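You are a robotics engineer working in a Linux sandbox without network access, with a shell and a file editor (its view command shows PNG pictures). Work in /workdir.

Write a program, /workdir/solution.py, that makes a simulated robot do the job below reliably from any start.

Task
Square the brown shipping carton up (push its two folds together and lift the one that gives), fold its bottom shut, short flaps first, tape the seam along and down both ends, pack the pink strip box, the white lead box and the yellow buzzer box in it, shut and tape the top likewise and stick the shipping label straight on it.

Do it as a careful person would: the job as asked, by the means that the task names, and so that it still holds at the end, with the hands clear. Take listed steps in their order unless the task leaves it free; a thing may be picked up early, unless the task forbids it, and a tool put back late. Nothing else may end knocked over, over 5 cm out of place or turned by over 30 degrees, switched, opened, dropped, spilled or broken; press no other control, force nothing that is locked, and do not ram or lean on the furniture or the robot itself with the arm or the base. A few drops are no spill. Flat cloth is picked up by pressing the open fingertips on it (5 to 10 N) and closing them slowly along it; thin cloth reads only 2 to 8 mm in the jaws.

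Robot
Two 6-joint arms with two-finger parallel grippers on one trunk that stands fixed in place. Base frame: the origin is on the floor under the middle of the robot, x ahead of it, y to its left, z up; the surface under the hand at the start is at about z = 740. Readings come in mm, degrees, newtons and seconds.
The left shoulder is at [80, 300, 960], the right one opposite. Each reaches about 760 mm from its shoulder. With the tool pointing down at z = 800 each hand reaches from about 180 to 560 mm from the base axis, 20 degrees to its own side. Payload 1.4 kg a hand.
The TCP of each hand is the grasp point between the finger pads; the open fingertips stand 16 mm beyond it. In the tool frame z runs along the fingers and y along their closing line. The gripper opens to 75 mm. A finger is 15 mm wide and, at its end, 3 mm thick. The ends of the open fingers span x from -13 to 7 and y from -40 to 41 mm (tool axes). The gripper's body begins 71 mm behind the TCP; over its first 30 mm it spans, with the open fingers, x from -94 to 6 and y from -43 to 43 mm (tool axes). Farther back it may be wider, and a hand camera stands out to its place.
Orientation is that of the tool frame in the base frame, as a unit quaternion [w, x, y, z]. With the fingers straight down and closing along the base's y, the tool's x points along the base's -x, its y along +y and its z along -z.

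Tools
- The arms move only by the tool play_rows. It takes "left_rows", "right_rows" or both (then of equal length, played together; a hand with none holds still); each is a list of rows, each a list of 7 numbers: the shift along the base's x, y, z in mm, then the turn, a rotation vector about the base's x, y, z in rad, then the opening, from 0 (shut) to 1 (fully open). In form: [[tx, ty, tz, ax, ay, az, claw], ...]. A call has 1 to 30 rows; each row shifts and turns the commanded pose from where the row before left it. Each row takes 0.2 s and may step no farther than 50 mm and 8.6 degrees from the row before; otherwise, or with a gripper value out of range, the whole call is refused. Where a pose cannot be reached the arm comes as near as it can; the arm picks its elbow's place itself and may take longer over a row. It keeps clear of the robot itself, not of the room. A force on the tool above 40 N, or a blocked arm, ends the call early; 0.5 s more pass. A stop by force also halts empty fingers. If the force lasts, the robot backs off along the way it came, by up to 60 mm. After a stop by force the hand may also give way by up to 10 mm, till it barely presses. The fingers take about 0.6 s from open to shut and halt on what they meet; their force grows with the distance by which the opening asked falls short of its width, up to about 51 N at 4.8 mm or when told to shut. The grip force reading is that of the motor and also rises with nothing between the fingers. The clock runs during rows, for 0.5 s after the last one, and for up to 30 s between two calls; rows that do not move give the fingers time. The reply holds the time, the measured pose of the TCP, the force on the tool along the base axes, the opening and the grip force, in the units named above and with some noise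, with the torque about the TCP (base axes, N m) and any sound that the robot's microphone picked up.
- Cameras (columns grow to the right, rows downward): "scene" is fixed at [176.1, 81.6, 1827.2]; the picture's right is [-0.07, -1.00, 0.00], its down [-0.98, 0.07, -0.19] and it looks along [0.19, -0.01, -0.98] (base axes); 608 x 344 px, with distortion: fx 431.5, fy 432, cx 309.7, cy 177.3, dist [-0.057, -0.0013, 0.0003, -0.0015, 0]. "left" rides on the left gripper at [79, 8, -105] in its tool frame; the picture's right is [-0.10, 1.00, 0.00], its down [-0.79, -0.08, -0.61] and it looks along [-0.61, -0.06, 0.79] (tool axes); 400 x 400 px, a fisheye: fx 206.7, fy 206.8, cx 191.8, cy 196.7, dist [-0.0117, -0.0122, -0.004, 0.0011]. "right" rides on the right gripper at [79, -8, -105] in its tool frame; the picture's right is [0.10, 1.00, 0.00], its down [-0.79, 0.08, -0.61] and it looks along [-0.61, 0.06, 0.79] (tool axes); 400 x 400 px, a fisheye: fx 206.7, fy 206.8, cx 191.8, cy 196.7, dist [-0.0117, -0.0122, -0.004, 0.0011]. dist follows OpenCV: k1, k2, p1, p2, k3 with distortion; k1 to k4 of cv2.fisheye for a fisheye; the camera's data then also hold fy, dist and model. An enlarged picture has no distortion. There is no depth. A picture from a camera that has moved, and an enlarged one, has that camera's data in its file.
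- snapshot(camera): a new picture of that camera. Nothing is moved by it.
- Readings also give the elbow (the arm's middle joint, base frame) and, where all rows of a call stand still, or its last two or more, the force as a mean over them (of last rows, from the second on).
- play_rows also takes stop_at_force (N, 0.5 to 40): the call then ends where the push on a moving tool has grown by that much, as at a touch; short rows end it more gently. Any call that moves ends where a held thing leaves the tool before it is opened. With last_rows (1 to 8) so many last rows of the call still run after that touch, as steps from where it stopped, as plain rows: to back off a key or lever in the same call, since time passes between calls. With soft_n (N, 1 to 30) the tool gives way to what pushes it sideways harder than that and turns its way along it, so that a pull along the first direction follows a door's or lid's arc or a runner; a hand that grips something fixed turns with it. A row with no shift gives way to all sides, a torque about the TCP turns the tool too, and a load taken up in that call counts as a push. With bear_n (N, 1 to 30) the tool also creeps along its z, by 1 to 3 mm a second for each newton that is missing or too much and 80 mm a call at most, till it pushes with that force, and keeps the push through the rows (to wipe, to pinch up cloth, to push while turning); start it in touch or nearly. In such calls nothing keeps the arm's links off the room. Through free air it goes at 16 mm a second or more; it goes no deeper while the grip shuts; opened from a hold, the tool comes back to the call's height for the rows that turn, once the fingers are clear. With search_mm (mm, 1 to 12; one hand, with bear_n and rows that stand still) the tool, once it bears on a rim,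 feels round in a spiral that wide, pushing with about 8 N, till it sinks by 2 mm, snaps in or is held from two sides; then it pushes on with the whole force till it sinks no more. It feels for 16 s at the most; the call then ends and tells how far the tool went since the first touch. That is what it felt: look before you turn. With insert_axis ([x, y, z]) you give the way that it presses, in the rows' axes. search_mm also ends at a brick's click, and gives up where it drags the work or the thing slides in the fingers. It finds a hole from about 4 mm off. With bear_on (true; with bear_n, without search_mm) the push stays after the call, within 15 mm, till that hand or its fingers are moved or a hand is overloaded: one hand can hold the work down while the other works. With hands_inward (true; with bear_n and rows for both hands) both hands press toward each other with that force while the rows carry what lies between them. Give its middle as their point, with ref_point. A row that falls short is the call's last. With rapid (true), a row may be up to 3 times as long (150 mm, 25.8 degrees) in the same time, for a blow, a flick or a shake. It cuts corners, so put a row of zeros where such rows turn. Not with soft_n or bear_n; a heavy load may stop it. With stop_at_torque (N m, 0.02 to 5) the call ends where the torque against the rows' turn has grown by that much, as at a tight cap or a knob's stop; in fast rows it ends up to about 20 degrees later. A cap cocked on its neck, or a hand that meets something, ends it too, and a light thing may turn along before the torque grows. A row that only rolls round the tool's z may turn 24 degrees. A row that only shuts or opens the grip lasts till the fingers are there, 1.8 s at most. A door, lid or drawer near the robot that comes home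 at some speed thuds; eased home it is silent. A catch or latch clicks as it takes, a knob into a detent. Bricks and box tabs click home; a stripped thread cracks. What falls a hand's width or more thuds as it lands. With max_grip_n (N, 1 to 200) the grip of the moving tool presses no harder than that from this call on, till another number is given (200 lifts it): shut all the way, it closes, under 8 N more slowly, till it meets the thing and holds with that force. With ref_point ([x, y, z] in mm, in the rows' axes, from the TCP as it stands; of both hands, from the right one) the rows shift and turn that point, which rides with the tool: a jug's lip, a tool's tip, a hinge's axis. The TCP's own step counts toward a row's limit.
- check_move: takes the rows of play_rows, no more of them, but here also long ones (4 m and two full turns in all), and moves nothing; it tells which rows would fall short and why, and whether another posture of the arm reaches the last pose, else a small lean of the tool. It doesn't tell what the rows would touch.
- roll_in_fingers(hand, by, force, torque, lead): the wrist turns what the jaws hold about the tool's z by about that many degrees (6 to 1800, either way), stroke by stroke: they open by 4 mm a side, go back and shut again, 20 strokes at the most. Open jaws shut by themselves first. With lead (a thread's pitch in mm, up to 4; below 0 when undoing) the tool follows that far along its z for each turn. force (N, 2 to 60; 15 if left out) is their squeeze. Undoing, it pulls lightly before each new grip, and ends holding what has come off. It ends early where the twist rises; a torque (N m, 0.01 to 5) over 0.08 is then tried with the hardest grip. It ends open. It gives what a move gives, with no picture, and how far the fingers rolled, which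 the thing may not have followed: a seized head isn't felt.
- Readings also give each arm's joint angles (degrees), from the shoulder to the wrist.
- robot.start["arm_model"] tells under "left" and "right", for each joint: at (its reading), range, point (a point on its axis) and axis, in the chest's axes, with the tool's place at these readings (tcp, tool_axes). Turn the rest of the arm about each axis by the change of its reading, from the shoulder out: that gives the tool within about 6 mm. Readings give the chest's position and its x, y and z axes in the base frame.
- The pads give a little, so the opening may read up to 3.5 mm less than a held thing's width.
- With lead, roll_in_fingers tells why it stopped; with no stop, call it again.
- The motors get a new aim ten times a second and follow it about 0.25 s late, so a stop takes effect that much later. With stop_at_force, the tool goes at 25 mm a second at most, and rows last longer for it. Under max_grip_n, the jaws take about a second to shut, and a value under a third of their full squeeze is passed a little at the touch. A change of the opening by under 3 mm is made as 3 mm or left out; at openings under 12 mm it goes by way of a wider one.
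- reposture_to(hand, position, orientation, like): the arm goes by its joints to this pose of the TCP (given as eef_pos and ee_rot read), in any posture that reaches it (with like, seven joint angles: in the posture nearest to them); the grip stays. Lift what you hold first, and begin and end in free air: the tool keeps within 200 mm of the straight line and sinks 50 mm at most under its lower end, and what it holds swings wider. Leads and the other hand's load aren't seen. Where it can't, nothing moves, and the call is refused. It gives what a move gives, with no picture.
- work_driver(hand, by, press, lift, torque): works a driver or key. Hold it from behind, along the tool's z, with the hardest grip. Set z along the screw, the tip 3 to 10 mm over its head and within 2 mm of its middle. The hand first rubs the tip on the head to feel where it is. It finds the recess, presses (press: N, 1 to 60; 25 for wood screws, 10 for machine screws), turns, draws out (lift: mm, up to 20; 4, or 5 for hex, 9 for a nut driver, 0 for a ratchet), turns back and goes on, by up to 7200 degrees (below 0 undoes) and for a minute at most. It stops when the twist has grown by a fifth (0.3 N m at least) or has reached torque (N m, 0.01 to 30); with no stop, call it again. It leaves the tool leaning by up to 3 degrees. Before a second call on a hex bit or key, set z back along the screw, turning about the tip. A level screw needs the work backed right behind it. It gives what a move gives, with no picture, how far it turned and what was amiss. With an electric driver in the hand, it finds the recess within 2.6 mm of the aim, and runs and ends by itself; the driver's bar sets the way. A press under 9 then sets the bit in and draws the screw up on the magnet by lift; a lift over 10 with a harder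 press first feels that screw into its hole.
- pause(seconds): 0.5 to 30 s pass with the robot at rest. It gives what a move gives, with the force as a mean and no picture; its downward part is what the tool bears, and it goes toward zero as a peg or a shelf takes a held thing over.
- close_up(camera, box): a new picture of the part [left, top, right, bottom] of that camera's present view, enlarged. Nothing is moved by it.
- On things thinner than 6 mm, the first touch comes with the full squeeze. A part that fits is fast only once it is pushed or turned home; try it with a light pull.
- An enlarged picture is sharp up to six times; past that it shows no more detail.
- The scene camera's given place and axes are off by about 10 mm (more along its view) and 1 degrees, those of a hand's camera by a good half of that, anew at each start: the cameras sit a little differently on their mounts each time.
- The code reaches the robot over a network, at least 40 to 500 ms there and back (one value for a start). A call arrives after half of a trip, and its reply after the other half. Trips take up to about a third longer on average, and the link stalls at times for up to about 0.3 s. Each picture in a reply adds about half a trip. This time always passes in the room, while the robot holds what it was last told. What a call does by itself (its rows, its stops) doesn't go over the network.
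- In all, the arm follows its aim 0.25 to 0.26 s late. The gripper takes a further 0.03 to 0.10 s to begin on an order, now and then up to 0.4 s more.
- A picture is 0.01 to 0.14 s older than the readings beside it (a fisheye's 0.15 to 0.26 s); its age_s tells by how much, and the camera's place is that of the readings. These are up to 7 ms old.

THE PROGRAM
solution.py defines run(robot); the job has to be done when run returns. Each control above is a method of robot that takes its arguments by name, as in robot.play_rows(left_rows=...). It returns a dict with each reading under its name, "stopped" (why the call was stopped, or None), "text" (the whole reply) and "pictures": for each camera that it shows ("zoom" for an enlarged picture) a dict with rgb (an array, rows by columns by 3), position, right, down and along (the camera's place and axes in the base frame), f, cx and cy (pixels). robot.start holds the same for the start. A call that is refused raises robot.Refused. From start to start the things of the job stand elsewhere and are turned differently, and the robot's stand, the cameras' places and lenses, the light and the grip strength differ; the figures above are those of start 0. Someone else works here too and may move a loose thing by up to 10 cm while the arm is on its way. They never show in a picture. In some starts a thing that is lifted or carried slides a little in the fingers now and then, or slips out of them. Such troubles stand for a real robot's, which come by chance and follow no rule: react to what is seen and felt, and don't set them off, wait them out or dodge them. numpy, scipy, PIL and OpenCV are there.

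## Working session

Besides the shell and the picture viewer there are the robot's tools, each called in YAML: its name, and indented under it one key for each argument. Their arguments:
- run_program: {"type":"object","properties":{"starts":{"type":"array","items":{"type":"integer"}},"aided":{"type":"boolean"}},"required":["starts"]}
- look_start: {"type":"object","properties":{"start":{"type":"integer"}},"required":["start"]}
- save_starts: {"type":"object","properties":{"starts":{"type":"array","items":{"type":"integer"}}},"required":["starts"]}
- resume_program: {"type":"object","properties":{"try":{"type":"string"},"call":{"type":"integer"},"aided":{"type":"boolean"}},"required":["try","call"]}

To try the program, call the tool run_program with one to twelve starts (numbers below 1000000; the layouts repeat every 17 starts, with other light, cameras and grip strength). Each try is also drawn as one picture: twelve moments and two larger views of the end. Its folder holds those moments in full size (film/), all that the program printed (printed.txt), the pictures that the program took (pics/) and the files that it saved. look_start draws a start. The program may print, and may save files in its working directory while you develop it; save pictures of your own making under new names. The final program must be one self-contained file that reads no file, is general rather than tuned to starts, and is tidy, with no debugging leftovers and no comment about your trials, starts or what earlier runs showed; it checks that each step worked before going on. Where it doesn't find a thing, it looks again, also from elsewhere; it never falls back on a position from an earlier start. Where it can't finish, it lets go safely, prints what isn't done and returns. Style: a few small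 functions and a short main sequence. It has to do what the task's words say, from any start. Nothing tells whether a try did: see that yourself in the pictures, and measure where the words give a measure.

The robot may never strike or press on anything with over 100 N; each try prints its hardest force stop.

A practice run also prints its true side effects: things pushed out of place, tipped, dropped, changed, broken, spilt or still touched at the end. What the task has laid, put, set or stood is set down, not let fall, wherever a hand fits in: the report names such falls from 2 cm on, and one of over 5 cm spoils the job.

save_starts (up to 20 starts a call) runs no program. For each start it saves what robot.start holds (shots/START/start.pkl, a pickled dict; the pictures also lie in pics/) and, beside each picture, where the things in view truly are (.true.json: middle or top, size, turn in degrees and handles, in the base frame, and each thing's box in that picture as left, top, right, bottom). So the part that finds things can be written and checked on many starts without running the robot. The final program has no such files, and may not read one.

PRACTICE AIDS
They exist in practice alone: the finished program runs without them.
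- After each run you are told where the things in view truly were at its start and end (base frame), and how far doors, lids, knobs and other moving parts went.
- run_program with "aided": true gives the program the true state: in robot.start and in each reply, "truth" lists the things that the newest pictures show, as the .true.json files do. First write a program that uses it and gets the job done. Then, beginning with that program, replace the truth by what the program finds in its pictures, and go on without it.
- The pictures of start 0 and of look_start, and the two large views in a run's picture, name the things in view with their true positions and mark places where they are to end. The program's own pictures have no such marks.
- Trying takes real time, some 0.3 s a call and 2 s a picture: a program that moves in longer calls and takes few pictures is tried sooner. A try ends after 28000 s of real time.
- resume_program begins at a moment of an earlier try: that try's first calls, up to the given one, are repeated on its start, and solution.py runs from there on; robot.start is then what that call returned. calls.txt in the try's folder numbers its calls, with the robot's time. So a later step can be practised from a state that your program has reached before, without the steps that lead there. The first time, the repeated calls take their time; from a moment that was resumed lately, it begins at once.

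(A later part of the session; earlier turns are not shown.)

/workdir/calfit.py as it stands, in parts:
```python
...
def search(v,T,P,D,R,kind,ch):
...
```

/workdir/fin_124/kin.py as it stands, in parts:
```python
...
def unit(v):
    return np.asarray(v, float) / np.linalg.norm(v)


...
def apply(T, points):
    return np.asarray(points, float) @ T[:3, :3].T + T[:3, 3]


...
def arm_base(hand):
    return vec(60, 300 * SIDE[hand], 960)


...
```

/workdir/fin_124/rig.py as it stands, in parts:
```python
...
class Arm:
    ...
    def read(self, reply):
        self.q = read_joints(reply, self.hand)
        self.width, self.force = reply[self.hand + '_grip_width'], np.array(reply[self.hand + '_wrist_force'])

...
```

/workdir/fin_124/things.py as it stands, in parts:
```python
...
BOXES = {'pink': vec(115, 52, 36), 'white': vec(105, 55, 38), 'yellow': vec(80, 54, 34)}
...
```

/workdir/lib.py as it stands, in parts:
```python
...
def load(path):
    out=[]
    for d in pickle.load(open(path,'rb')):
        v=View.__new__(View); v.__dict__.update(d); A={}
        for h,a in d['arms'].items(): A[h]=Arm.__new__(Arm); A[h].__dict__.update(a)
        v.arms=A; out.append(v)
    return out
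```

```bash
cd /workdir; grep -v "^    \(near\|span\|arrived\)\|score" runs/124_start36/log.txt | cut -c1-200 | sed -n 1,175p
```

```text
== 0 survey call 0 t0
cal 7984 7981 2519 scene 328 rms 0.61 [183  43  33  25  12  32 106  89   0   0  51  65  89 154  72 142 104 178  24  61  75 107  85  34  76 112 162  66 129  79 120  11]
cal [  2.    -0.31   0.23   5.    -0.    -0.05   5.09   2.2  -12.48  -0.76   0.    -0.31   2.52  -0.97   0.    -0.64  -0.08  -3.32   1.43   0.64   1.68   0.11  -0.07  -0.31  -1.15  10.47   5.32   0.  
    ink -49.1
edge 315 wall 525 flat [473. -67.] -69 err [ 1.6 -0.8] 0.2|gun [ 625. -527.] 25 err [0.  1.5] 0.1|label [ 652. -276.] -23 err [-1.   1.2] -0.5|pink [404. 290.] 30 err [-0.  -0.1] -0.5|white [578. 309.
== 1 erect call 88 t120
parking white (180, 0, -10, 0) 10
     to (560, 400, 80) 10
   #1 t150 white [590. 309.] 32 err [12.4 -1.3] -0.5 ['s', 'l']
STOP stopped in row 3 (left hand): the force on the tool passed its limit at 40 N (the readings are from after the stop); the commanded pose is now the measured one [] []
   grip t156 l at [596.5 305.4 792. ] err [11.4 -0.7 15.8] 3.1deg F [-9.  -0.3  0. ] w 75.0
UNREACHABLE left [585.1 306.  836.2] (array([  1.5,  76.6,  13.8,  81. ,   5. , -30.1]), np.float64(-5.672076869766542))
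STOP stopped in row 3 (left hand): the force on the tool passed its limit at 40 N (the readings are from after the stop); the commanded pose is now the measured one [] []
parking white (180, 0, -20, 0) 10
     to (580, 400, 80) 10
   #2 t165 white [571. 313.] 25 err [ 1.9 -2.8] -0.1 ['s', 'l']
parking white (180, 0, -10, 0) 10
     to (560, 400, 80) 10
   #3 t172 white [576. 315.] 25 err [ 6.5 -1.5] -0.1 ['s', 'l']
   grip t183 l at [572.1 312.7 776.7] err [1.4 0.7 0.5] 0.5deg F [-4.   0.2 -0.1] w 53.9
   #4 t199 white [603. 399.] 79 err [14.2  1.2] -0.8 ['s', 'l']
parking pink (180, 0, 0, 0) 10
     to (400, 400, 0) 10
   #5 t206 pink [405. 288.] 29 err [ 0.4 -1.5] -1.0 ['s', 'l']
   grip t218 l at [409.4 287.4 779.5] err [7.3 0.5 4.5] 1.1deg F [-1.6  1.5  0.1] w 50.9
   #6 t232 pink [424. 402.] 0 err [1.6 0.3] -0.4 ['s', 'l']
parking yellow (180, 0, -40, 12) 10
     to (380, 310, 0) 10
   #7 t242 yellow [695.  72.] 6 err [14.  -4.5] -1.3 ['s', 'l']
UNREACHABLE left [682.2  70.7 797.3] (array([-20.6,  84.9,  13.8,  40.5,   8.4, -27.9]), np.float64(-2.717499035189965))
STOP stopped in row 3 (left hand): the force on the tool passed its limit at 40 N (the readings are from after the stop); the commanded pose is now the measured one [] []
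STOP stopped in row 1 (left hand): the force on the tool passed its limit at 40 N (the readings are from after the stop); the commanded pose is now the measured one [] []
   grip t248 l at [675.1  69.3 766.2] err [ 6.3 -3.   8.9] 2.1deg F [ 6.4 -2.   1.4] w 56.2
STOP stopped in row 2 (left hand): the force on the tool passed its limit at 40 N (the readings are from after the stop); the commanded pose is now the measured one [] []
   #8 t267 yellow [381. 306.] 2 err [ 4.1 -0.8] -0.6 ['s', 'l']
parking yellow (180, 0, 0, 0) 10
     to (380, 310, 0) 10
   #9 t274 yellow [378. 308.] 2 err [1.8 0.8] -0.3 ['s', 'l']
   grip t286 l at [369.3 306.8 774.1] err [-6.1 -0.6  1.1] 0.9deg F [-0.8 -1.3  2.9] w 52.9
   #10 t299 yellow [381. 308.] 179 err [1.  0.1] -1.3 ['s', 'l']
site (0, -20, 7) worth 10
   #11 t310 slr [423.1 -83.  744.4] yaw 20.1 tip 0 w=0 n=0 f=0 l=0 r=0 fit 0.30 | off [-0.2 -1. ] -0.1  tip 0
   drawn t323 l at [399.6  55.4 766.5] err [-3.3  6.9 -0.3] 1.6deg F [-2.6  1.5  2.9] w 0.0
   drawn t323 r at [ 386.3 -147.   769.1] err [-1.9 -1.5  2.3] 0.5deg F [-1.2  0.   4.5] w 0.0
   #12 t328 slr [355.8 -60.6 744.7] yaw 11.0 tip 0 w=1 n=0 f=0 l=0 r=0 fit 0.25 | off [ 0.4 -0.1] 0.1  tip 0
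   #13 t338 slr [355.7 -60.9 747.1] yaw 11.0 tip 0 w=2 n=0 f=0 l=0 r=0 fit 0.31 | off [ 0.3 -0.3] 0.1  tip 0
   touch t348 l at [341.2 146.  760.2] err [ 2.9 -0.5  5.1] 1.9deg F [0.  0.  1.9] w 0.0
   touch t348 r at [ 406.1 -242.6  758.7] err [-5.1  0.8  3. ] 0.8deg F [ 3.8 -4.9  2.3] w 12.2
   squared t361 l at [344.3 135.  764.8] err [  6.  -11.4   9.8] 3.1deg F [-0.5 -0.4  1.5] w 0.0
   squared t361 r at [372.4 -95.2 907.6] err [-11.9   9.6   0.3] 4.1deg F [ 4.7 -0.6 -0.3] w 12.0
   left off t364 l at [325.3 187.7 762. ] err [-4.5 -3.   6.9] 1.1deg F [ 3.6 -1.4 -3.1] w 0.0
   left off t364 r at [ 374.3 -109.2  890.3] err [-10.   -4.4 -14. ] 3.6deg F [-0.2  0.1  1.8] w 12.0
   #14 t367 slr [342.4 -10.9 746.5] yaw 7.2 tip 0 w=2 n=0 f=0 l=0 r=0 fit 0.27 | off [ 0.5 -0.2] 0.0  tip 0
   #15 t373 slr [342.2 -11.2 747.3] yaw 7.2 tip 0 w=3 n=0 f=0 l=0 r=0 fit 0.34 | off [ 0.3 -0.4] -0.0  tip 0
site (0, -20, 7) worth 10
   #16 t384 slr [341.5  -9.5 745.1] yaw 7.0 tip 0 w=1 n=0 f=0 l=0 r=0 fit 0.22 | off [-0.3  1.2] -0.2  tip 0
   drawn t395 l at [402.1  54.2 772.1] err [10.3  5.5  5.3] 2.9deg F [-3.1  0.8  1.3] w 0.0
   drawn t395 r at [ 388.4 -144.9  766.7] err [-11.    0.7  -0.1] 2.4deg F [1.3 1.1 3.4] w 0.0
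   #17 t400 slr [354.8 -44.  744.8] yaw 2.9 tip 0 w=1 n=0 f=0 l=0 r=0 fit 0.18 | off [-0.4  0.2] 0.0  tip 0
   #18 t409 slr [355.1 -44.  745.2] yaw 2.9 tip 0 w=1 n=0 f=0 l=0 r=0 fit 0.23 | off [-0.1  0.2] -0.0  tip 0
   drawn t420 l at [407.8  47.4 772.9] err [19.4 -1.1  6.1] 4.6deg F [-1.6  1.8 -0.4] w 0.0
   drawn t420 r at [ 392.8 -149.3  767.3] err [-10.   -3.9   0.5] 2.9deg F [ 1.7 -0.7  6.8] w 0.0
   #19 t424 slr [352.3 -52.9 746.2] yaw 2.6 tip 0 w=2 n=0 f=0 l=0 r=0 fit 0.24 | off [-0.1  0.6] -0.2  tip 0
   #20 t430 slr [352.2 -54.3 744.9] yaw 2.8 tip 0 w=1 n=0 f=0 l=0 r=0 fit 0.21 | off [-0.1 -0.7] 0.0  tip 0
   drawn t441 l at [401.4  50.7 767.2] err [13.4  2.2  0.4] 3.6deg F [0.2 1.1 1.3] w 0.0
   drawn t441 r at [ 394.2 -150.4  769.2] err [-8.9 -5.1  2.4] 2.7deg F [-0.1  0.9  8.2] w 0.0
   #21 t445 slr [358.5 -54.7 746. ] yaw -2.6 tip 0 w=2 n=0 f=0 l=0 r=0 fit 0.26 | off [ 0.2 -0.5] 0.1  tip 0
   #22 t452 slr [358.4 -55.  745.3] yaw -2.6 tip 0 w=1 n=0 f=0 l=0 r=0 fit 0.22 | off [ 0.1 -0.8] 0.0  tip 0
   drawn t464 l at [398.9  48.3 767.2] err [15.1  0.2  0.4] 4.1deg F [1.  0.2 1.7] w 0.0
   drawn t464 r at [ 398.6 -151.3  769.3] err [-8.8 -6.4  2.5] 2.8deg F [-1.3 -0.9  7.6] w 0.0
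   #23 t468 slr [360.4 -55.2 745.5] yaw -2.7 tip 0 w=1 n=0 f=0 l=0 r=0 fit 0.24 | off [ 0.1 -1.3] 0.2  tip 0
   #24 t476 slr [360.4 -54.7 745.1] yaw -2.7 tip 0 w=1 n=0 f=0 l=0 r=0 fit 0.22 | off [ 0.  -0.8] 0.1  tip 0
   drawn t488 l at [382.4  50.3 767.5] err [-1.3  2.2  0.7] 0.4deg F [0.2 0.6 2.1] w 0.0
   drawn t488 r at [ 406.4 -145.2  769.6] err [-1.  -0.3  2.8] 0.5deg F [-3.6 -1.8  7.3] w 0.0
   #25 t492 slr [352.5 -53.7 744.3] yaw 8.6 tip 0 w=0 n=0 f=0 l=0 r=0 fit 0.21 | off [-0.3 -0.5] -0.0  tip 0
   #26 t502 slr [353.2 -53.5 747.3] yaw 8.7 tip 0 w=3 n=0 f=0 l=0 r=0 fit 0.32 | off [ 0.4 -0.2] 0.1  tip 0
STOP stopped in row 5 (right hand): the force on the tool passed its limit at 40 N (the readings are from after the stop); the commanded pose is now the measured one [] []
   touch t510 l at [341.6 157.  758.4] err [0. 0. 0.] 0.0deg F [ 0.4 -0.5  0.3] w 0.0
   touch t510 r at [ 401.3 -245.7  759. ] err [0. 0. 0.] 0.0deg F [ 0.8  0.5 -0.7] w 12.0
   squared t524 l at [355.  139.1 760.8] err [ 11.1 -17.    5.7] 5.3deg F [ 0.1 -2.6  3.4] w 0.0
   squared t524 r at [368.2 -88.8 904.9] err [-11.5   8.   -2.4] 4.2deg F [ 4.1 -0.9 -1. ] w 12.0
   left off t527 l at [336.3 190.  761.6] err [ -0.8 -10.6   6.5] 3.6deg F [ 2.  -1.9  1. ] w 0.0
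   left off t527 r at [ 369.7 -102.3  888.6] err [-10.1  -5.5 -15.7] 3.8deg F [-0.4  0.1  1.2] w 12.0
   #27 t531 slr [336.6  19.6 747. ] yaw 8.2 tip 0 w=2 n=0 f=0 l=0 r=0 fit 0.28 | off [ 0.4 -0.3] 0.0  tip 0
   #28 t536 slr [336.2  19.6 747.2] yaw 8.1 tip 0 w=2 n=0 f=0 l=0 r=0 fit 0.34 | off [ 0.1 -0.4] -0.0  tip 0
site (0, -20, 7) worth 10
   #29 t547 slr [335.6  20.  745. ] yaw 8.1 tip 0 w=1 n=0 f=0 l=0 r=0 fit 0.21 | off [-0.5 -0. ] -0.0  tip 0
   drawn t561 l at [391.8  52.5 766.3] err [-0.8  3.8 -0.4] 0.7deg F [-2.9  4.3  7.5] w 0.0
   drawn t561 r at [ 398.6 -147.7  768.6] err [-0.  -2.   1.8] 0.5deg F [ 2.4 -1.4  8.8] w 0.0
   #30 t566 slr [356.  -54.1 745.5] yaw 10.0 tip 0 w=1 n=0 f=0 l=0 r=0 fit 0.26 | off [ 0.2 -1.1] 0.1  tip 0
   #31 t576 slr [356.  -53.2 746.9] yaw 10.0 tip 0 w=2 n=0 f=0 l=0 r=0 fit 0.31 | off [ 0.3 -0.2] 0.1  tip 0
   touch t584 l at [340.9 156.3 753.1] err [-1.2 -0.3 -2. ] 0.5deg F [0.6 1.8 7. ] w 0.0
   touch t584 r at [ 400.9 -231.3  758.5] err [-7.1  3.2  2.8] 1.5deg F [ 3.8 -5.1  2.5] w 11.8
   squared t598 l at [341.  156.2 753.2] err [-1.  -0.3 -1.9] 1.1deg F [0.6 3.2 6.6] w 0.0
   squared t598 r at [375.5 -94.  902.9] err [-8.1  1.5 -4.4] 2.3deg F [ 4.4 -2.5  0.6] w 11.8
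   left off t601 l at [332.9 196.1 753.9] err [-1.4 -4.8 -1.2] 1.7deg F [ 2.9 -2.  -1.8] w 0.0
   left off t601 r at [375.9 -95.2 900.9] err [-7.6  0.3 -3.4] 2.2deg F [ 2.7 -1.   7.3] w 12.4
   #32 t604 slr [342.8  30.5 818.8] yaw 7.2 tip 0 w=87 n=0 f=0 l=0 r=0 fit 0.34 | off [ 2.2 -0.9] 0.3  tip 0
site (10, 40, 0) worth 9
   #33 t618 slr [343.   30.5 818.8] yaw 7.0 tip 0 w=86 n=0 f=0 l=0 r=0 fit 0.30 | off [ 2.4 -0.6] 0.2  tip 0
   flap t627 l at [362.7  78.8 971.5] err [-2.5  0.3 -4. ] 0.5deg F [ 0.   0.6 -3.1] w 2.5
   stood t641 l at [468.2  48.9 974.7] err [-3.8 -1.1  1.7] 0.6deg F [-7.   2.3 -3.4] w 2.5
   #34 t643 slr [417.1  47.8 918. ] yaw -2.3 tip 0 w=52 n=0 f=0 l=0 r=0 fit 0.20 | off [7.8 3.3] -2.6  tip 4
== 2 fold_bottom_short_flaps call 510 t643
   #35 t652 slr [414.1  50.1 918. ] yaw -0.5 tip 0 w=51 n=0 f=0 l=0 r=0 fit 0.25 | off [5.1 5.6] -0.7  tip 4
   flap t660 r at [470.6 -50.4 971.7] err [-3.   0.1 -2.2] 1.0deg F [5.8 0.7 1. ] w 2.7
   #36 t666 slr [416.6  48.7 918. ] yaw -0.4 tip 0 w=48 n=0 f=0 l=0 r=0 fit 0.35 | off [3.6 1.2] 0.3  tip 3
   #37 t680 slr [392.8  -8.  918. ] yaw -0.3 tip 0 w=88 n=0 f=0 l=0 r=0 fit 0.30 | off [ 1.2 -2.8] 0.8  tip 1
   #38 t687 slr [392.7  -9.7 918. ] yaw -0.7 tip 0 w=85 n=0 f=0 l=-4 r=0 fit 0.32 | off [ 1.2 -5. ] 0.5 l-5 tip 1
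    short by 3
   short t701 l at [394.9  54.5 899. ] err [ 1.6 -2.5 -1.9] 1.1deg F [-1.8 -0.9  3.9] w 0.0
   #39 t705 slr [387.2  -4.  918. ] yaw -0.5 tip 0 w=86 n=0 f=0 l=61 r=0 fit 0.35 | off [ 3.4 -1.5] 0.6 f+4 tip 2
   #40 t712 slr [387.5  -3.4 918. ] yaw -1.5 tip 0 w=86 n=0 f=-2 l=61 r=0 fit 0.39 | off [ 3.6 -1.1] -0.5  tip 2
   flap t718 l at [468.1  98.7 976.7] err [-1.1  0.1  1.8] 0.8deg F [0.5 1.  0. ] w 2.7
   #41 t728 slr [389.7  -2.8 918. ] yaw -1.7 tip 0 w=87 n=0 f=-2 l=61 r=-5 fit 0.33 | off [ 3.2 -0.1] -1.5 r-5 tip 1
    short by -1
   short t740 r at [385.7 -77.2 898.2] err [-1.6  2.7 -2.7] 0.9deg F [-1.2  2.   4.5] w 0.0
   #42 t745 slr [387.9  -3.1 918. ] yaw -1.5 tip 0 w=88 n=0 f=-2 l=61 r=93 fit 0.39 | off [ 3.9 -0.4] -0.7  tip 2
== 3 fold_long_flaps call 588 t745
site (0, 0, 0) worth 10
   #43 t752 slr [406.2 -54.5 918. ] yaw 0.2 tip 0 w=88 n=0 f=-2 l=61 r=93 fit 0.34 | off [1.1 0.5] -0.7  tip 1
   #44 t762 slr [405.5 -56.5 918. ] yaw -0.3 tip 0 w=88 n=0 f=-2 l=61 r=93 fit 0.39 | off [-0.2 -0.7] -1.0  tip 1
   far t779 l at [430.4  48.7 936.1] err [ 0.6  1.4 -2.3] 1.3deg F [0.9 1.7 4.1] w 2.7
   #45 t788 slr [408.7 -54.  918. ] yaw 0.1 tip 0 w=88 n=1 f=70 l=89 r=89 fit 0.29 | off [ 0.5 -0.8] 0.2  tip 0
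   #46 t807 slr [410.4 -55.1 918. ] yaw 1.0 tip 0 w=88 n=65 f=71 l=89 r=89 fit 0.22 | off [ 1.1 -2.4] 0.3 n+14 tip 0
   #47 t818 slr [413.8 -76.9 918. ] yaw 0.5 tip 0 w=88 n=46 f=45 l=89 r=89 fit 0.36 | off [ 1.9 -1.3] 0.0  tip 0
== 4 tape_seam call 642 t818
site (40, 0, 4) worth 10
   #48 t831 slr [412.9 -74.9 918. ] yaw -0.7 tip 0 w=88 n=46 f=45 l=89 r=89 fit 0.35 | off [0.9 0.6] -1.2  tip 0
   slid t843 l at [399.4  42.4 903.1] err [ 4.3 -4.8  2.6] 1.9deg F [-0.6  1.5 -3.1] w 55.6
   slid t843 r at [ 455.  -198.7  902.2] err [-6.4  8.6  1.7] 2.9deg F [-1.3 -2.1 -2. ] w 56.1
   #49 t847 slr [433.4 -79.5 918. ] yaw 48.9 tip 0 w=88 n=46 f=45 l=89 r=89 fit 0.41 | off [1.3 0.1] -0.0  tip 0
gun stand (-60, 40, 20) -18 -> 10
   #50 t860 gun [ 625. -527.] 24 err [-0.   1.1] -0.6 ['s', 'r']
   grip t869 r at [ 578.1 -564.   757.3] err [-1.2  2.3 -5.7] 0.3deg F [-3.   2.1 -0.5] w 21.8
   #51 t881 gun [ 566. -491.] 43 err [-0.5 -0.1] -0.4 ['s', 'r']
   #52 t892 gun [ 566. -491.] 43 err [-0.8 -0. ] -0.1 ['s', 'r']
   grip t900 r at [ 550.2 -533.4  770. ] err [ 3.1 -1.3  6. ] 0.4deg F [-3.3  3.8 -0.5] w 21.8
   #53 t909 sl [433.8 -78.8 918. ] yaw 48.9 tip 0 w=88 n=47 f=44 l=89 r=89 fit 0.41 | off [1.6 0.8] -0.0  tip 0
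   #54 t925 sl [432.5 -81.9 918. ] yaw 50.9 tip 0 w=88 n=86 f=94 l=89 r=89 fit 0.23 | off [ 0.4 -1. ] 1.8 n-5 tip 0
     ready roller [157.7  -2.3 -26.4] F [ 5.1  2.1 -4.1] w 21.8 grip off [-6.  -1.9 -3.4]
     up roller [125.5  -2.1 -14.6] F [ 4.3 -0.6 -6.3] w 21.8 
     over roller [93.5 -3.2 15. ] F [ 8.   4.  -1.4] w 21.8 
     first half roller [ 8.4 -0.8 13.5] F [4.2 2.3 3.8] w 21.8 grip off [-2.1 -0.6 -4.6]
     second half roller [-92.2  -4.5  14.3] F [ 1.5 -0.1  3.5] w 21.8 
     edge roller [-100.7   -0.9   13.8] F [ 0.8 -0.   3.4] w 21.8 
     round roller [-134.    -1.8  -20.3] F [-1.  -1.3 -1.7] w 21.8 
     down roller [-126.1    0.5  -55.9] F [-6.4  0.9 -2.2] w 21.8 grip off [-2.5 -2.8 -3.4]
     HEARD heard: snap
     cut roller [-131.2    8.2  -48.3] F [-2.6  0.7 -5.6] w 21.8 
     away roller [-156.3    2.5  -68.1] F [ 0.4 -0.5 -1.1] w 21.8 
   #58 t1017 gun [ 572. -499.] 42 err [-0.5  1.1] -0.3 ['s', 'r']
   #59 t1017 s [434.3 -81.3 918. ] yaw 50.0 tip 0 w=88 n=86 f=94 l=89 r=89 fit 0.27 | off [ 2.5 -0.6] 0.7 n-5 tip 0
camera left (-40, 62, 0, 230) 10 1.00
camera right (80, 35, -40, 230) 10 0.67
   #61 t1032 slr [432.8 -80.9 918. ] yaw 49.6 tip 0 w=88 n=87 f=91 l=89 r=89 fit 0.31 | off [ 1.  -0.4] 0.2  tip 0
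    bare [np.int64(0), np.int64(0), np.int64(0)]
== 5 turn_over call 783 t1032
site (0, 0, 0) worth 10
   #62 t1045 slr [433.2 -80.7 918. ] yaw 49.3 tip 0 w=88 n=90 f=90 l=89 r=89 fit 0.33 | off [ 1.4 -0.2] -0.2  tip 0
   slid t1057 l at [471.9 111.  896. ] err [-8.5 -1.9 -4.6] 2.3deg F [4.4 3.8 1.2] w 56.9
   slid t1057 r at [ 359.2 -119.2  906. ] err [15.1 -8.   5.4] 3.9deg F [-0.2 -7.1  4.7] w 56.1
   #63 t1061 slr [423.7  -7.5 918. ] yaw 2.8 tip 0 w=88 n=90 f=90 l=89 r=89 fit 0.39 | off [2.  0.6] -0.1  tip 0
   #64 t1067 slr [423.   -7.4 918. ] yaw 2.3 tip 0 w=88 n=90 f=90 l=89 r=89 fit 0.32 | off [1.3 0.7] -0.6  tip 0
   slid t1077 l at [475.  113.6 897.4] err [-5.4  0.7 -3.2] 1.1deg F [ 1.7  4.5 -3.1] w 56.9
   slid t1077 r at [ 352.3 -112.1  905.6] err [ 8.2 -0.9  5. ] 2.1deg F [ 0.1 -6.5  4.1] w 55.9
   #65 t1080 slr [420.2  -5.7 918. ] yaw -0.5 tip 0 w=88 n=90 f=90 l=89 r=89 fit 0.40 | off [1.9 0.5] -0.5  tip 0
   #66 t1094 slr [420.1  -6.3 918. ] yaw -0.1 tip 0 w=88 n=90 f=90 l=89 r=89 fit 0.22 | off [ 1.9 -0. ] -0.1  tip 0
   tipped t1105 l at [420.2 127.5 850.8] err [ 0.3 -2.8  5.1] 1.5deg F [-2.5  6.2  3.4] w 53.5
   tipped t1105 r at [ 424.5 -129.6  853.9] err [4.7 0.6 8.2] 1.4deg F [-3.2 -5.1  2.4] w 55.9
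   #67 t1109 slr [367.1  -4.3 819. ] yaw 1.4 tip 0 w=92 n=0 f=0 l=0 r=0 fit 0.25 | off [2.9 0.7] 0.1  tip 0
site (10, 0, 0) worth 10
   #68 t1126 sl [367.7  -6.8 818.9] yaw 1.2 tip 0 w=92 n=0 f=0 l=0 r=0 fit 0.39 | off [ 3.4 -1.7] -0.2  tip 0
   flap t1133 l at [392.1   2.8 943.9] err [ 3.1  1.4 -1.4] 1.3deg F [-2.1  0.8 -1. ] w 2.5
   stood t1144 l at [471.3  49.1 898.3] err [-0.7 -0.9  0.3] 0.4deg F [-4.4  1.1  0.2] w 2.5
```

```bash
cd /workdir; awk '$1>=88 && $1<=185' runs/124_start36/trace.txt | cut -c1-200
```

```text
88 t120.5 4 move<travel<go_to_posture | r q [-11.6 -19.2 104.3  63.6   0.1  -0.5] trail [-0.7 -0.  -0.5  1.9  0.8  1.1] F [ -1.5   1.4  -0.5  -7.  -11.    0. ] w 75.0 g 0 
89 t145.0 12 move<travel<reach_thing | l q [ -0.4  66.   33.1  65.5   5.3 -29.6] trail [-0.4  1.  -1.2  1.5  0.7 -1.3] F [-8.6  1.4 -2.   4.  -2.  -6. ] w 75.0 g 0 
90 t145.9 1 settle<reach_thing<pick | l q [ -0.4  65.8  31.5  67.4   5.1 -30.8] trail [-0.4  1.2  0.   0.4 -0.6 -0.8] F [-9.1 -0.2  0.7  4.  -6.  -5. ] w 75.0 g 0 
91 t146.9 1 settle<reach_thing<pick | l q [ -0.4  67.7  33.3  66.6   4.9 -30.5] trail [-0.4 -0.4  0.1 -0.8 -0.4  0.6] F [ 1.3 -0.6  0.8  3.   5.   1. ] w 75.0 g 0 
92 t147.9 1 settle<reach_thing<pick | l q [ -0.4  67.2  32.4  65.8   5.2 -30.1] trail [-0.4 -1.9 -0.3 -0.3  0.5  0.5] F [ 6.2  0.2 -1.1 -5.   8.   4. ] w 75.0 g 0 
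94 t149.6 0 glance<searches<locate 
96 t152.1 3 move<pick<clear_site | l q [ -0.2  71.6  30.6  65.2   4.8 -30.1] trail [-0.6  3.9 -8.9  3.4  0.7  0.7] F [-9.9 -0.6 -1.  -5.  -6.  -2. ] w 74.8 g 0 stopped in row 3 (left hand): the force 
97 t153.5 3 move<pick<clear_site | l q [ -0.5  71.9  33.4  57.9   5.4 -30. ] trail [-0.3  2.9 -1.6  1.7  0.5  0.3] F [-7.3 -0.6 -0.2 -6.   5.   2. ] w 75.0 g 0 
98 t154.5 1 settle<pick<clear_site | l q [ -0.6  71.7  33.1  57.9   5.1 -30. ] trail [-0.2  4.9 -3.7  4.1 -0.7  0.3] F [-9.6  1.3  0.3  2.  -4.   5. ] w 75.0 g 0 
99 t155.5 1 settle<pick<clear_site | l q [ -0.6  72.4  30.9  58.7   4.9 -30. ] trail [-0.2  4.4 -2.6  3.7 -0.5  0.3] F [-8.2  0.5  0.4  1.  -9.   3. ] w 75.0 g 0 
100 t156.5 1 settle<pick<clear_site | l q [ -0.6  72.6  30.4  59.3   4.9 -30. ] trail [-0.2  4.2 -2.1  3.1 -0.5  0.3] F [-9.  -0.3  0.   2.  -9.   7. ] w 75.0 g 0 
101 t157.4 1 grip<pick<clear_site | l q [ -0.6  72.6  30.4  59.3   4.9 -30. ] trail [-0.2  4.2 -2.1  3.1 -0.5  0.3] F [-8.3  0.5 -0.2 -2.  -6.   4. ] w 75.0 g 0 
102 t158.9 3 move<lift<pick | l q [ -0.6  72.3  31.3  67.7   4.8 -30. ] trail [ -0.2   3.4 -14.6   8.9  -0.4   0.3] F [-8.4 -0.1 -1.2  1.   8.  -1. ] w 75.0 g 0 stopped in row 3 (left hand): the force
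103 t160.5 3 move<travel<reach_thing | l q [ -2.5  55.8  53.8  46.4  10.7 -30.5] trail [-0.2 -1.9  2.1 -0.4  0.8 -0.8] F [ 7.3  0.1  0.5 -2.   5.  -6. ] w 75.0 g 0 
104 t161.5 1 settle<reach_thing<pick | l q [ -2.5  54.9  55.5  45.1  11.1 -30.5] trail [-0.2 -1.8  1.5  2.1  0.4 -0.9] F [ 9.5 -0.1 -0.6 -4.   8.  -5. ] w 75.0 g 0 
105 t162.5 1 settle<reach_thing<pick | l q [ -2.5  54.6  53.4  45.2  10.6 -30.6] trail [-0.2 -1.5  0.9  3.6 -0.7 -1. ] F [ 3.2 -0.5 -0.5  2.  -3.  -4. ] w 75.0 g 0 
106 t163.4 1 settle<reach_thing<pick | l q [ -2.5  54.9  55.1  45.4  10.3 -30.7] trail [-0.2  0.7  0.8  3.4 -0.4 -0.9] F [ 0.9  0.5  0.9  1.  -6.  -2. ] w 75.0 g 0 
108 t165.1 0 glance<searches<locate 
110 t167.0 2 move<travel<reach_thing | l q [  0.2  60.9  40.6  56.8   3.8 -23.8] trail [-0.   2.5 -1.6  6.2 -0.7  1.3] F [-8.3 -0.1 -1.2 -4.  -7.   9. ] w 75.0 g 0 
111 t168.0 1 settle<reach_thing<pick | l q [ -0.   63.5  38.4  61.2   3.4 -22.3] trail [-0.3  1.4 -0.1  3.2  1.2  0.5] F [-9.6  0.1 -1.3  0.  -7.   3. ] w 75.0 g 0 
112 t169.0 1 settle<reach_thing<pick | l q [ -0.   64.1  38.2  62.5   4.  -22.5] trail [-0.3 -2.4  2.3  1.9  1.2 -1. ] F [ 4.8 -0.5 -2.1 -5.  -5.  -5. ] w 75.0 g 0 
113 t170.0 1 settle<reach_thing<pick | l q [ -0.   63.   38.3  61.9   4.3 -23.1] trail [-0.3 -3.   4.  -0.1  0.9 -1.1] F [10.7  0.3 -0.1 -2.   8.  -2. ] w 75.0 g 0 
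115 t171.7 0 glance<searches<locate 
117 t173.6 3 move<pick<clear_site | l q [  0.2  64.7  40.9  56.3   4.3 -23.3] trail [0.1 1.3 1.6 0.9 0.5 0.3] F [-0.2 -0.3  1.2 -2.   6.   3. ] w 75.0 g 0 
118 t174.6 1 settle<pick<clear_site | l q [ -0.   65.1  42.3  56.    3.6 -23.1] trail [-0.2  1.2  1.   2.8 -0.3  0.6] F [ 3.2  0.2  1.6  4.  -5.   7. ] w 75.0 g 0 
119 t175.8 1 settle<pick<clear_site | l q [ -0.   65.2  40.6  57.3   3.6 -22.9] trail [-0.2  1.1  0.4  2.7  1.   0.6] F [ 1.7 -0.8  0.7 -4.  -1.   5. ] w 75.0 g 0 
120 t176.8 1 settle<pick<clear_site | l q [ -0.   65.1  41.1  57.5   3.8 -22.8] trail [-0.2 -0.8  1.2  2.5  1.1  0.5] F [ 4.2 -0.1 -0.5 -6.  -8.   0. ] w 75.0 g 0 
121 t178.2 3 move<pick<clear_site | l q [ -0.   66.4  45.5  50.6   3.8 -22.7] trail [-0.2  1.1  0.9  1.2  1.   0.4] F [ 1.  -0.7  1.3  0.   7.   5. ] w 75.0 g 0 
122 t179.1 1 settle<pick<clear_site | l q [ -0.   66.5  46.7  50.2   3.9 -22.8] trail [-0.2  1.  -0.3  3.5  0.9 -0.6] F [-2.1  0.4 -0.3 -4.   0.  -2. ] w 75.0 g 0 
123 t180.3 1 settle<pick<clear_site | l q [ -0.   66.2  44.6  52.    4.  -22.8] trail [-0.2  1.3  0.3  2.6  0.8 -0.6] F [-1.7  0.5  0.7 -2.  -5.  -6. ] w 75.0 g 0 
124 t181.3 1 settle<pick<clear_site | l q [ -0.   66.4  44.9  52.1   4.  -22.8] trail [-0.2  1.4  1.2  2.5  0.8 -0.6] F [ 1.8  0.2  0.3 -2.  -1.  -5. ] w 75.0 g 0 
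125 t183.3 1 grip<pick<clear_site | l q [ -0.   66.4  45.7  52.1   4.1 -22.8] trail [-0.2  1.4  0.4  2.5  0.7 -0.6] F [-4.   0.2 -0.1 -2.   0.  -4. ] w 53.9 g 25 
126 t184.6 3 move<lift<pick | l q [ -0.   63.5  37.6  59.2   4.2 -22.8] trail [-0.2 -0.5 -1.6  3.8  0.6 -0.6] F [ -4.4   0.   -2.2  -4.  -10.   -2. ] w 53.9 g 25 
127 t187.1 8 move<travel<put | l q [  9.4  63.7  38.8  65.9  11.5 -66.8] trail [ 1.1 -2.6  2.7  0.8 -1.4 -1.3] F [ 0.8  0.8 -1.8 -6.  -7.  -1. ] w 53.9 g 24 
128 t188.6 3 move<put<clear_site | l q [  9.4  65.9  45.7  58.2  11.7 -68.2] trail [ 1.1 -1.5  1.8 -0.1 -1.6  0.1] F [  6.1   1.5  -1.6 -12.    5.   -4. ] w 53.9 g 25 
129 t189.7 1 settle<put<clear_site | l q [  9.6  64.9  47.1  58.3  10.5 -68.1] trail [ 1.5 -2.5  1.6  1.  -2.9  1.1] F [ 5.7  0.1 -2.   5.   0.   7. ] w 53.9 g 25 
130 t190.7 1 settle<put<clear_site | l q [  9.7  63.9  43.4  58.9   9.5 -67.7] trail [ 1.4 -2.4  2.6  1.2 -3.   1.3] F [-1.5 -0.8 -2.6  3.  -4.   2. ] w 53.9 g 24 
131 t191.9 1 settle<put<clear_site | l q [  9.9  64.7  45.   60.6   9.  -67.2] trail [ 1.2 -3.2  4.3 -0.4 -2.5  1.1] F [10.2  1.3 -1.3  2.  -1.   6. ] w 53.9 g 25 
132 t193.4 4 move<put<clear_site | l q [  9.6  65.1  46.9  55.2  10.2 -67.4] trail [ 0.9  0.5  2.5 -0.3 -1.9  0.5] F [ 0.6  0.5  0.3 -3.   5.  -1. ] w 53.9 g 25 
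133 t194.4 1 move<release<put | l q [  8.6  65.   44.6  53.9  12.  -67.4] trail [ 0.6  0.3  1.8  0.8 -1.4  0.6] F [-9.  -0.1  0.  -2.  -5.  -1. ] w 53.9 g 24 
134 t195.6 1 grip<release<put | l q [  8.5  65.6  43.1  54.7  12.2 -67.4] trail [ 0.7 -0.3  3.3  0.  -1.6  0.6] F [ 1.7  1.5  1.1  2.   4.  -3. ] w 68.0 g 0 
135 t197.0 3 move<lift<put | l q [  8.4  63.2  30.9  66.3  12.4 -67.4] trail [ 0.8 -0.   4.   2.1 -1.8  0.6] F [-8.5  0.5 -1.5 -4.  -7.   1. ] w 68.0 g 0 
137 t198.7 0 glance<searches<locate 
139 t201.6 8 move<travel<reach_thing | l q [ -0.3  30.2  98.6  44.5  -0.1 -29.5] trail [-0.4 -1.1  1.5 -0.3 -0.8  1.7] F [ 4.1  0.7 -0.9  6.  -1.   5. ] w 74.8 g 0 
140 t202.6 1 settle<reach_thing<pick | l q [ -0.3  29.8  98.8  43.   -0.6 -27.5] trail [-0.4 -0.7  1.9  2.4 -0.3  0.9] F [  4.7   0.6  -0.6   5.  -11.    3. ] w 74.8 g 0 
141 t203.6 1 settle<reach_thing<pick | l q [ -0.3  29.9  99.   44.6  -0.1 -28.1] trail [-0.4  0.9  2.1  2.4  0.7 -0.7] F [ 2.   0.6  1.8  0.   0.  -5. ] w 74.8 g 0 
142 t204.6 1 settle<reach_thing<pick | l q [ -0.3  29.9  99.9  45.1   0.  -28.4] trail [-0.4  1.2  1.3  1.9  0.6 -0.6] F [ 1.5 -0.8  0.9 -1.  -5.  -6. ] w 74.8 g 0 
144 t206.2 0 glance<searches<locate 
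146 t208.1 3 move<pick<clear_site | l q [ -0.6  32.3 101.4  37.7   0.1 -28.5] trail [-0.4  2.1  1.1  0.8  0.5  0.7] F [-0.6  0.2  2.5 -3.   5.   0. ] w 74.8 g 0 
147 t209.1 1 settle<pick<clear_site | l q [ -0.6  33.  102.2  37.3   0.1 -28.3] trail [-0.4  2.5  0.5  2.6  0.5  0.9] F [-1.8  0.4  2.  -5.  -6.   6. ] w 74.8 g 0 
148 t210.1 1 settle<pick<clear_site | l q [ -0.6  33.6 101.7  38.7   0.1 -28.3] trail [-0.4  2.3 -0.7  2.6  0.5  1.1] F [-5.1  1.2  1.  -4.   0.   6. ] w 74.8 g 0 
149 t211.1 1 settle<pick<clear_site | l q [ -0.7  33.4 101.4  39.1   0.1 -27.8] trail [-0.3 -0.7 -0.4  2.2  0.5  0.8] F [ 0.7  0.3 -2.6 -3.  -3.   4. ] w 74.8 g 0 
150 t212.5 3 move<pick<clear_site | l q [ -0.7  35.9 103.8  32.    0.1 -27.8] trail [-0.3  2.2  0.5  0.9  0.5  0.3] F [ 0.  -0.2  1.2 -4.   5.   2. ] w 74.8 g 0 
151 t213.5 1 settle<pick<clear_site | l q [ -0.7  36.7 103.9  31.7   0.1 -28. ] trail [-0.3  2.7 -1.1  2.8  0.5 -0.5] F [-4.2  1.7  2.8  1.  -2.  -2. ] w 74.8 g 0 
152 t214.5 1 settle<pick<clear_site | l q [ -0.7  37.3 103.3  32.7   0.1 -28.1] trail [-0.3  2.5 -0.9  3.   0.5 -0.4] F [-4.5  0.   1.2  1.  -5.  -5. ] w 74.8 g 0 
153 t215.5 1 settle<pick<clear_site | l q [ -0.7  37.  102.4  33.6   0.1 -28.3] trail [-0.3 -0.6 -0.   2.1  0.5 -0.2] F [ 0.3  0.2 -2.1 -3.  -4.  -7. ] w 74.8 g 0 
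154 t217.7 1 grip<pick<clear_site | l q [ -0.8  36.9 102.3  33.9   0.3 -28.3] trail [-0.2 -0.5  0.1  1.8  0.3 -0.2] F [-1.6  1.5  0.1 -5.  -5.  -2. ] w 50.9 g 25 
155 t219.1 3 move<lift<pick | l q [ -0.8  30.3  98.8  41.    0.3 -28.3] trail [-0.2 -0.7 -0.2  3.2  0.1 -0.3] F [ 0.6  1.  -2.5  0.  -6.  -5. ] w 50.9 g 25 
156 t220.8 5 move<travel<put | l q [13.2 32.9 93.7 44.5 -0.7 13. ] trail [-0.2  1.3  0.7  1.3  1.7  2.4] F [-6.1 -1.9 -0.3  1.  -1.   5. ] w 50.9 g 25 
157 t222.2 3 move<put<clear_site | l q [13.3 36.7 97.2 38.2 -1.  14.9] trail [-0.3  1.5  1.9 -0.6  2.   0.5] F [ 0.8 -0.8  1.1 -3.   3.   6. ] w 50.9 g 24 
158 t223.2 1 settle<put<clear_site | l q [13.1 37.5 98.6 37.4 -0.9 15.3] trail [-0.7  1.5  1.7  0.2  2.9  0.1] F [ 0.   0.1  1.2 -8.   3.   1. ] w 50.9 g 25 
159 t224.2 1 settle<put<clear_site | l q [12.9 37.8 96.6 37.8 -0.4 15.2] trail [-0.9  1.2  0.9  1.   3.2 -0.9] F [-4.9 -0.9  0.2 -4.  -2.   1. ] w 50.9 g 25 
160 t225.2 1 settle<put<clear_site | l q [12.9 37.7 97.4 38.1 -0.1 15. ] trail [-1.1 -1.2  1.9  1.1  2.9 -1.1] F [ 4.4  2.4 -2.2  0.  -4.  -7. ] w 50.9 g 25 
161 t226.7 4 move<put<clear_site | l q [13.  39.1 97.9 34.5 -0.9 15. ] trail [-0.6  1.4  2.2 -0.3  1.9 -0.8] F [ 0.3 -0.4  1.7  2.   2.  -4. ] w 50.9 g 25 
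162 t227.7 1 move<release<put | l q [13.4 38.9 96.3 34.3 -2.7 15.2] trail [-0.1 -0.2  1.1 -0.3  1.4  0.3] F [-1.9 -1.6 -0.9  5.   5.   9. ] w 50.9 g 24 
163 t228.9 1 grip<release<put | l q [13.7 38.9 96.1 34.1 -3.5 15.3] trail [-0.4 -0.2  1.3 -0.1  2.2  0.2] F [-3.8 -1.1 -0.2  0.   2.   2. ] w 64.8 g 0 
164 t230.3 3 move<lift<put | l q [13.7 32.9 90.8 44.6 -3.5 15.3] trail [-0.4 -1.2  1.1  2.   2.2  0.2] F [-0.2 -0.3 -2.5  4.  -6.   1. ] w 64.8 g 0 
166 t231.9 0 glance<searches<locate 
168 t236.7 14 move<travel<reach_thing | l q [-23.8  74.1  26.4  27.1  11.9 -30.8] trail [-0.4 -0.9  3.2  2.9  1.1 -2.1] F [-7.7  2.8  0.3  4.  -7.  -3. ] w 74.8 g 0 
169 t237.6 1 settle<reach_thing<pick | l q [-23.8  75.8  29.8  29.8  12.2 -32.7] trail [-0.4 -4.6  3.4  3.   1.1 -1.4] F [ 8.9 -3.6 -2.2  1.  -3.  -2. ] w 74.8 g 0 
170 t238.6 1 settle<reach_thing<pick | l q [-23.8  72.4  31.6  30.2  12.5 -31.9] trail [-0.4 -3.2  1.6  2.6  0.8 -0. ] F [-1.1  1.2 -2.2 -6.  -5.   3. ] w 74.8 g 0 
171 t239.9 1 settle<reach_thing<pick | l q [-23.8  70.1  28.3  30.1  11.7 -31.8] trail [-0.4 -0.9  1.6  2.7 -0.2 -0.9] F [-12.5   6.3  -2.    3.   -6.    4. ] w 74.8 g 0 
173 t241.6 0 glance<searches<locate 
175 t243.4 4 move<pick<clear_site | l q [-23.2  75.2  31.   29.6   9.7 -30.4] trail [  0.9   9.9 -14.3   6.3  -2.2   3.1] F [ 9.4 -3.4 -1.3  0.   5.  -5. ] w 74.8 g 0 stopped in row 3 (left hand): the
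176 t244.8 3 move<pick<clear_site | l q [-22.9  77.5  29.3  23.2   9.  -28.6] trail [ 0.6  7.2 -9.3  4.9 -1.5  1.3] F [-19.2   8.2  -1.1  -4.   -8.    5. ] w 74.8 g 0 
177 t246.1 1 settle<pick<clear_site | l q [-22.9  79.1  31.5  24.    8.6 -27.8] trail [  1.    7.6 -13.3   6.   -1.7   1.2] F [ 3.7 -2.1  0.4  8.  12.   9. ] w 74.8 g 0 stopped in row 1 (left hand): t
178 t248.0 1 grip<pick<clear_site | l q [-22.9  78.3  32.1  22.2   8.4 -27.8] trail [-0.1  0.8 -0.5  1.7  0.2  0.1] F [ 6.4 -2.   1.4  0.   5.  -3. ] w 56.2 g 25 
179 t249.8 4 move<lift<pick | l q [-22.9  72.4  29.6  31.    8.5 -27.8] trail [ 0.   2.1 -5.7  1.3  0.2 -0.1] F [-23.8  10.7  -3.5  -2.   -4.   -2. ] w 56.1 g 25 
180 t250.8 18 move<travel<put | l q [-22.6  74.5  30.7  32.3   7.9 -27.6] trail [ 31.2 -73.5 121.2 -52.8 -24.9  28.5] F [ 3.8 -1.7 -0.8 -4.  -1.  -5. ] w 56.1 g 25 stopped in row 2 (left hand): the fo
181 t257.0 27 move<put<clear_site | l q [  7.7   9.6 154.5 -30.  -15.5  -1. ] trail [ 0.9  1.7  0.  -3.3 -1.5  1.9] F [ 3.7  0.4 -3.5 -2.  11.  11. ] w 56.1 g 25 
182 t258.0 1 settle<put<clear_site | l q [  8.2  10.9 154.6 -32.  -16.2   0.5] trail [ 0.9  3.4 -1.6 -2.6 -1.1  1.6] F [-2.8 -2.5  0.8  0.  10.   6. ] w 56.1 g 25 
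183 t259.0 1 settle<put<clear_site | l q [  8.2  11.6 153.8 -31.5 -15.7  -0. ] trail [ 0.9  3.7 -1.5 -0.6  0.2 -0.2] F [-3.5 -1.2  1.6 -1.  -7.  -3. ] w 56.1 g 25 
184 t259.9 1 settle<put<clear_site | l q [  8.2  11.6 153.8 -31.2 -15.4  -0.2] trail [ 0.9  3.7 -1.5 -0.7 -0.1  0.9] F [-2.5  0.6 -0.1 -3.  -8.  -2. ] w 56.1 g 24 
185 t261.5 4 move<put<clear_site | l q [  8.   15.6 155.6 -37.1 -15.4  -0.3] trail [ 0.6  3.6 -0.4 -2.8 -0.1  1. ] F [ 0.9  0.   2.7 -2.   7.   0. ] w 56.1 g 24 
```

```bash
cd /workdir; cat > /tmp/a2.py <<'E'
import os
os.environ['MODS']='kin cam plan rig mask cal see things carton hands track world handle fold job'
exec(open('/workdir/L.py').read())
np.set_printoptions(precision=1,suppress=True,linewidth=200)
rows=[]
for d in sorted(glob.glob('/workdir/runs/12[0-4]_*')):
    n=int(d.split('start')[1])
    for f in sorted(glob.glob(d+'/looks/*')):
        if not re.search('white|pink|yellow|gun\.|label\.',f): continue
        s=pickle.load(open(f,'rb'))
        if s.get('found') is None or len(s['views'])>3: continue
        name=s['thing']; T={t['name']:t for v in s['views'] for t in v['truth'] or []}
        t=next((t for k,t in T.items() if k.startswith(name+' ') or (name=='gun' and k=='red tape gun') or (name=='label' and k=='shipping label')),None)
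        h='left' if name in BOXES else 'right'
        v=next((v for v in s['views'] if v['camera']==h),None)
        if t is None or v is None: continue
        e=s['found'][:3,3]-apply(s['G'],t['centre']); q=v['arms'][h]['q']
        out=unit((s['found'][:3,3]-arm_base(h))*(1,1,0))
        if q[2]<62: rows.append((n%17,h,q[2],e@out,name,q))
for r in sorted(rows,key=lambda r:r[:3]): print(r[0],r[1],'%.0f %.1f'%r[2:4],r[4],r[5])
E
python3 /tmp/a2.py; python3 -c "
import pickle; s=pickle.load(open('/workdir/shots/2/start.pkl','rb')); m=s['arm_model']['left']; print(m if not isinstance(m,dict) else [(k,v) for k,v in m.items()])" | cut -c1-1500
```

```text
1 left 40 2.0 yellow [11.  63.7 40.  77.6 -3.6 12.5]
2 left 30 17.2 white [-4.3 72.  29.9 66.3 29.3 98.7]
2 left 31 14.2 white [  8.4  64.2  30.6  68.2  12.4 -67.4]
2 left 31 14.7 yellow [-23.7  70.1  30.6  30.3  11.5 -31.8]
2 left 31 15.8 white [-6.4 73.8 30.9 63.7 39.8 95.9]
2 left 31 14.7 white [ -2.4  71.8  31.   70.4  10.1 101.1]
2 left 31 14.4 white [-2.6 68.5 31.1 71.8 10.9 99.7]
2 left 32 4.4 white [-2.9 67.7 31.6 68.7  9.3 99.7]
2 left 32 12.6 white [-3.2 67.4 32.  70.8  9.9 97.7]
2 left 32 12.3 white [ -0.4  67.2  32.4  65.7   5.2 -30.1]
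2 left 32 14.6 white [-5.4 76.  32.5 67.  30.1 97. ]
2 left 33 13.2 white [ -2.8  71.5  32.6  69.7  10.1 100. ]
2 left 33 15.2 white [-2.  72.4 32.6 68.5 10.2 99.7]
2 left 33 12.4 white [-3.7 71.7 32.9 67.3 29.7 96.8]
2 left 33 11.9 white [ -2.9  69.8  33.1  68.7  10.  100. ]
2 left 37 7.7 white [  5.2  64.8  37.   60.4  -2.8 105. ]
2 left 40 6.4 white [ -0.1  62.1  39.6  60.8   4.3 -23.4]
2 left 41 6.2 white [  5.1  63.   40.7  58.6  -3.  103.8]
2 left 42 5.4 white [-4.7 65.2 41.5 60.6 30.6 98.4]
2 left 42 5.2 white [-4.5 63.5 42.2 58.3 28.7 98.7]
2 left 55 1.8 white [ -2.5  54.9  55.1  45.4  10.3 -30.7]
2 left 56 1.9 white [  5.2  54.3  56.2  49.8  -2.4 106.7]
2 right 38 -0.9 gun [-37.1  65.5  38.   72.1  14.5 105.7]
2 right 40 -0.4 gun [-35.6  65.3  40.   51.   33.  -47.6]
2 right 41 -0.7 gun [-37.   64.6  40.6  72.   14.9 106.3]
2 right 44 -0.5 gun [-37.   62.1  43.7  64.5  38.4 -73.2]
3 left 35 0.7 pink [23.7 65.9 35.1 77.6 -1.5 18.6]
3 left 40 2.4 pink [ -7.8  63.2  39.7  68.5   2.2 -18.5]
3 left 46 1.9 yellow [ -3.2  61.   46.5  58.3 -26.8  55.8]
3 left 54 0.2 yellow [13.7 55.6 54.3 52.5 -3.9  8.1]
3 left 61 0.7 pink [24.7 52.2 61.  58.4 -4.  19.9]
3 right 57 1.2 gun [-30.   53.4  56.7  55.1  23.2 -65. ]
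5 left 33 0.7 yellow [ 6.3 65.8 33.3 61.3 -0.8  7.8]
5 left 51 -0.1 yellow [-10.7  59.8  50.6  40.2   8.6 -11. ]
5 left 56 1.4 white [ 4.8 55.8 56.2 77.   5.  26.2]
5 left 57 2.2 yellow [ 6.9 55.9 56.6 35.6 -2.3  7.7]
5 right 6 -5.0 gun [-64.8  95.7   6.3  41.2  53.3 116.6]
5 right 16 -6.3 gun [-57.6  81.8  16.4  56.5  43.8 -50.8]
5 right 18 -5.1 gun [-57.7  80.9  18.   57.2  43.8 -50.5]
5 right 21 -6.2 gun [-57.6  79.2  20.7  55.8  43.6 -50.2]
5 right 29 0.2 gun [-49.9  69.4  28.6  76.8  14.7  99.2]
5 right 30 -1.7 gun [-45.6  66.8  30.4  73.4  24.  -75.7]
5 right 35 -0.5 gun [-49.4  66.5  34.8  72.8  14.1 100.1]
5 right 35 -0.7 gun [-49.5  66.5  35.2  73.1  14.3 102.7]
5 right 50 -2.0 gun [-41.9  57.4  50.2  55.6  20.1 -50.3]
6 left 16 -2.8 yellow [ 8.5 78.  16.4 74.4  0.8 -0.9]
6 left 27 5.5 yellow [ 8.4 69.9 26.6 66.9  1.5 -1.4]
6 left 34 1.9 yellow [ 8.2 66.8 33.8 65.3  1.9 -2.3]
6 left 48 6.1 yellow [ -7.5  63.3  47.8  38.9 -23.1  32.9]
10 left 32 0.3 pink [19.7 66.2 31.5 78.2 -0.3 21.4]
10 left 48 -0.8 pink [20.6 59.2 47.6 68.  -2.5 22.3]
10 left 53 1.3 pink [-10.7  55.8  53.2  67.2  -1.1  21.3]
11 left 53 0.3 yellow [-23.5  56.5  52.8  67.1   2.2 100.1]
11 left 53 0.9 yellow [  5.1  56.   53.   68.7  19.5 -92.3]
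11 left 54 0.9 yellow [ 5.3 55.7 53.8 66.3  2.3 88.2]
14 left 24 8.8 pink [-23.7  76.9  23.8  58.6 -45.3  57.4]
14 left 33 4.2 pink [-27.2  70.7  32.9  57.3 -34.1  52.5]
14 left 40 5.8 pink [ 15.7  63.8  39.7  78.1   1.1 -48.3]
14 left 41 1.6 pink [-27.5  66.3  41.2  46.2 -31.1  60.4]
[('at', [29.2, 13.38, 0.0, 82.21, 84.4, 89.43, 28.84]), ('range', [[-148.0, 173.0], [-88.0, 118.0], [0.0, 0.0], [2.0, 175.0], [-88.0, 88.0], [2.0, 178.0], [-118.0, 118.0]]), ('point', [[60.0, 300.0, -40.9], [77.4, 290.2, 0.0], [77.4, 290.2, 0.0], [130.8, 260.4, 256.8], [348.7, 138.6, 292.7], [383.2, 119.3, 218.7], [348.6, 138.3, 183.4]]), ('axis', [[0.0, 0.0, -1.0], [0.4879, 0.8729, 0.0], [0.0, 0.0, 0.0], [0.4879, 0.8729, 0.0], [0.4879, 0.8729, 0.0], [0.8729, -0.4879, 0.0001], [0.0048, 0.0087, 1.0]]), ('slides', [False, False, False, False, False, False, False]), ('tcp', [304.0, 137.4, 52.6]), ('tool_axes', [[-1.0, 0.0063, 0.0047], [0.0063, 0.9999, -0.0087], [-0.0048, -0.0087, -1.0]])]/tmp/a2.py:9: SyntaxWarning: invalid escape sequence '\.'
  if not re.search('white|pink|yellow|gun\.|label\.',f): continue
```

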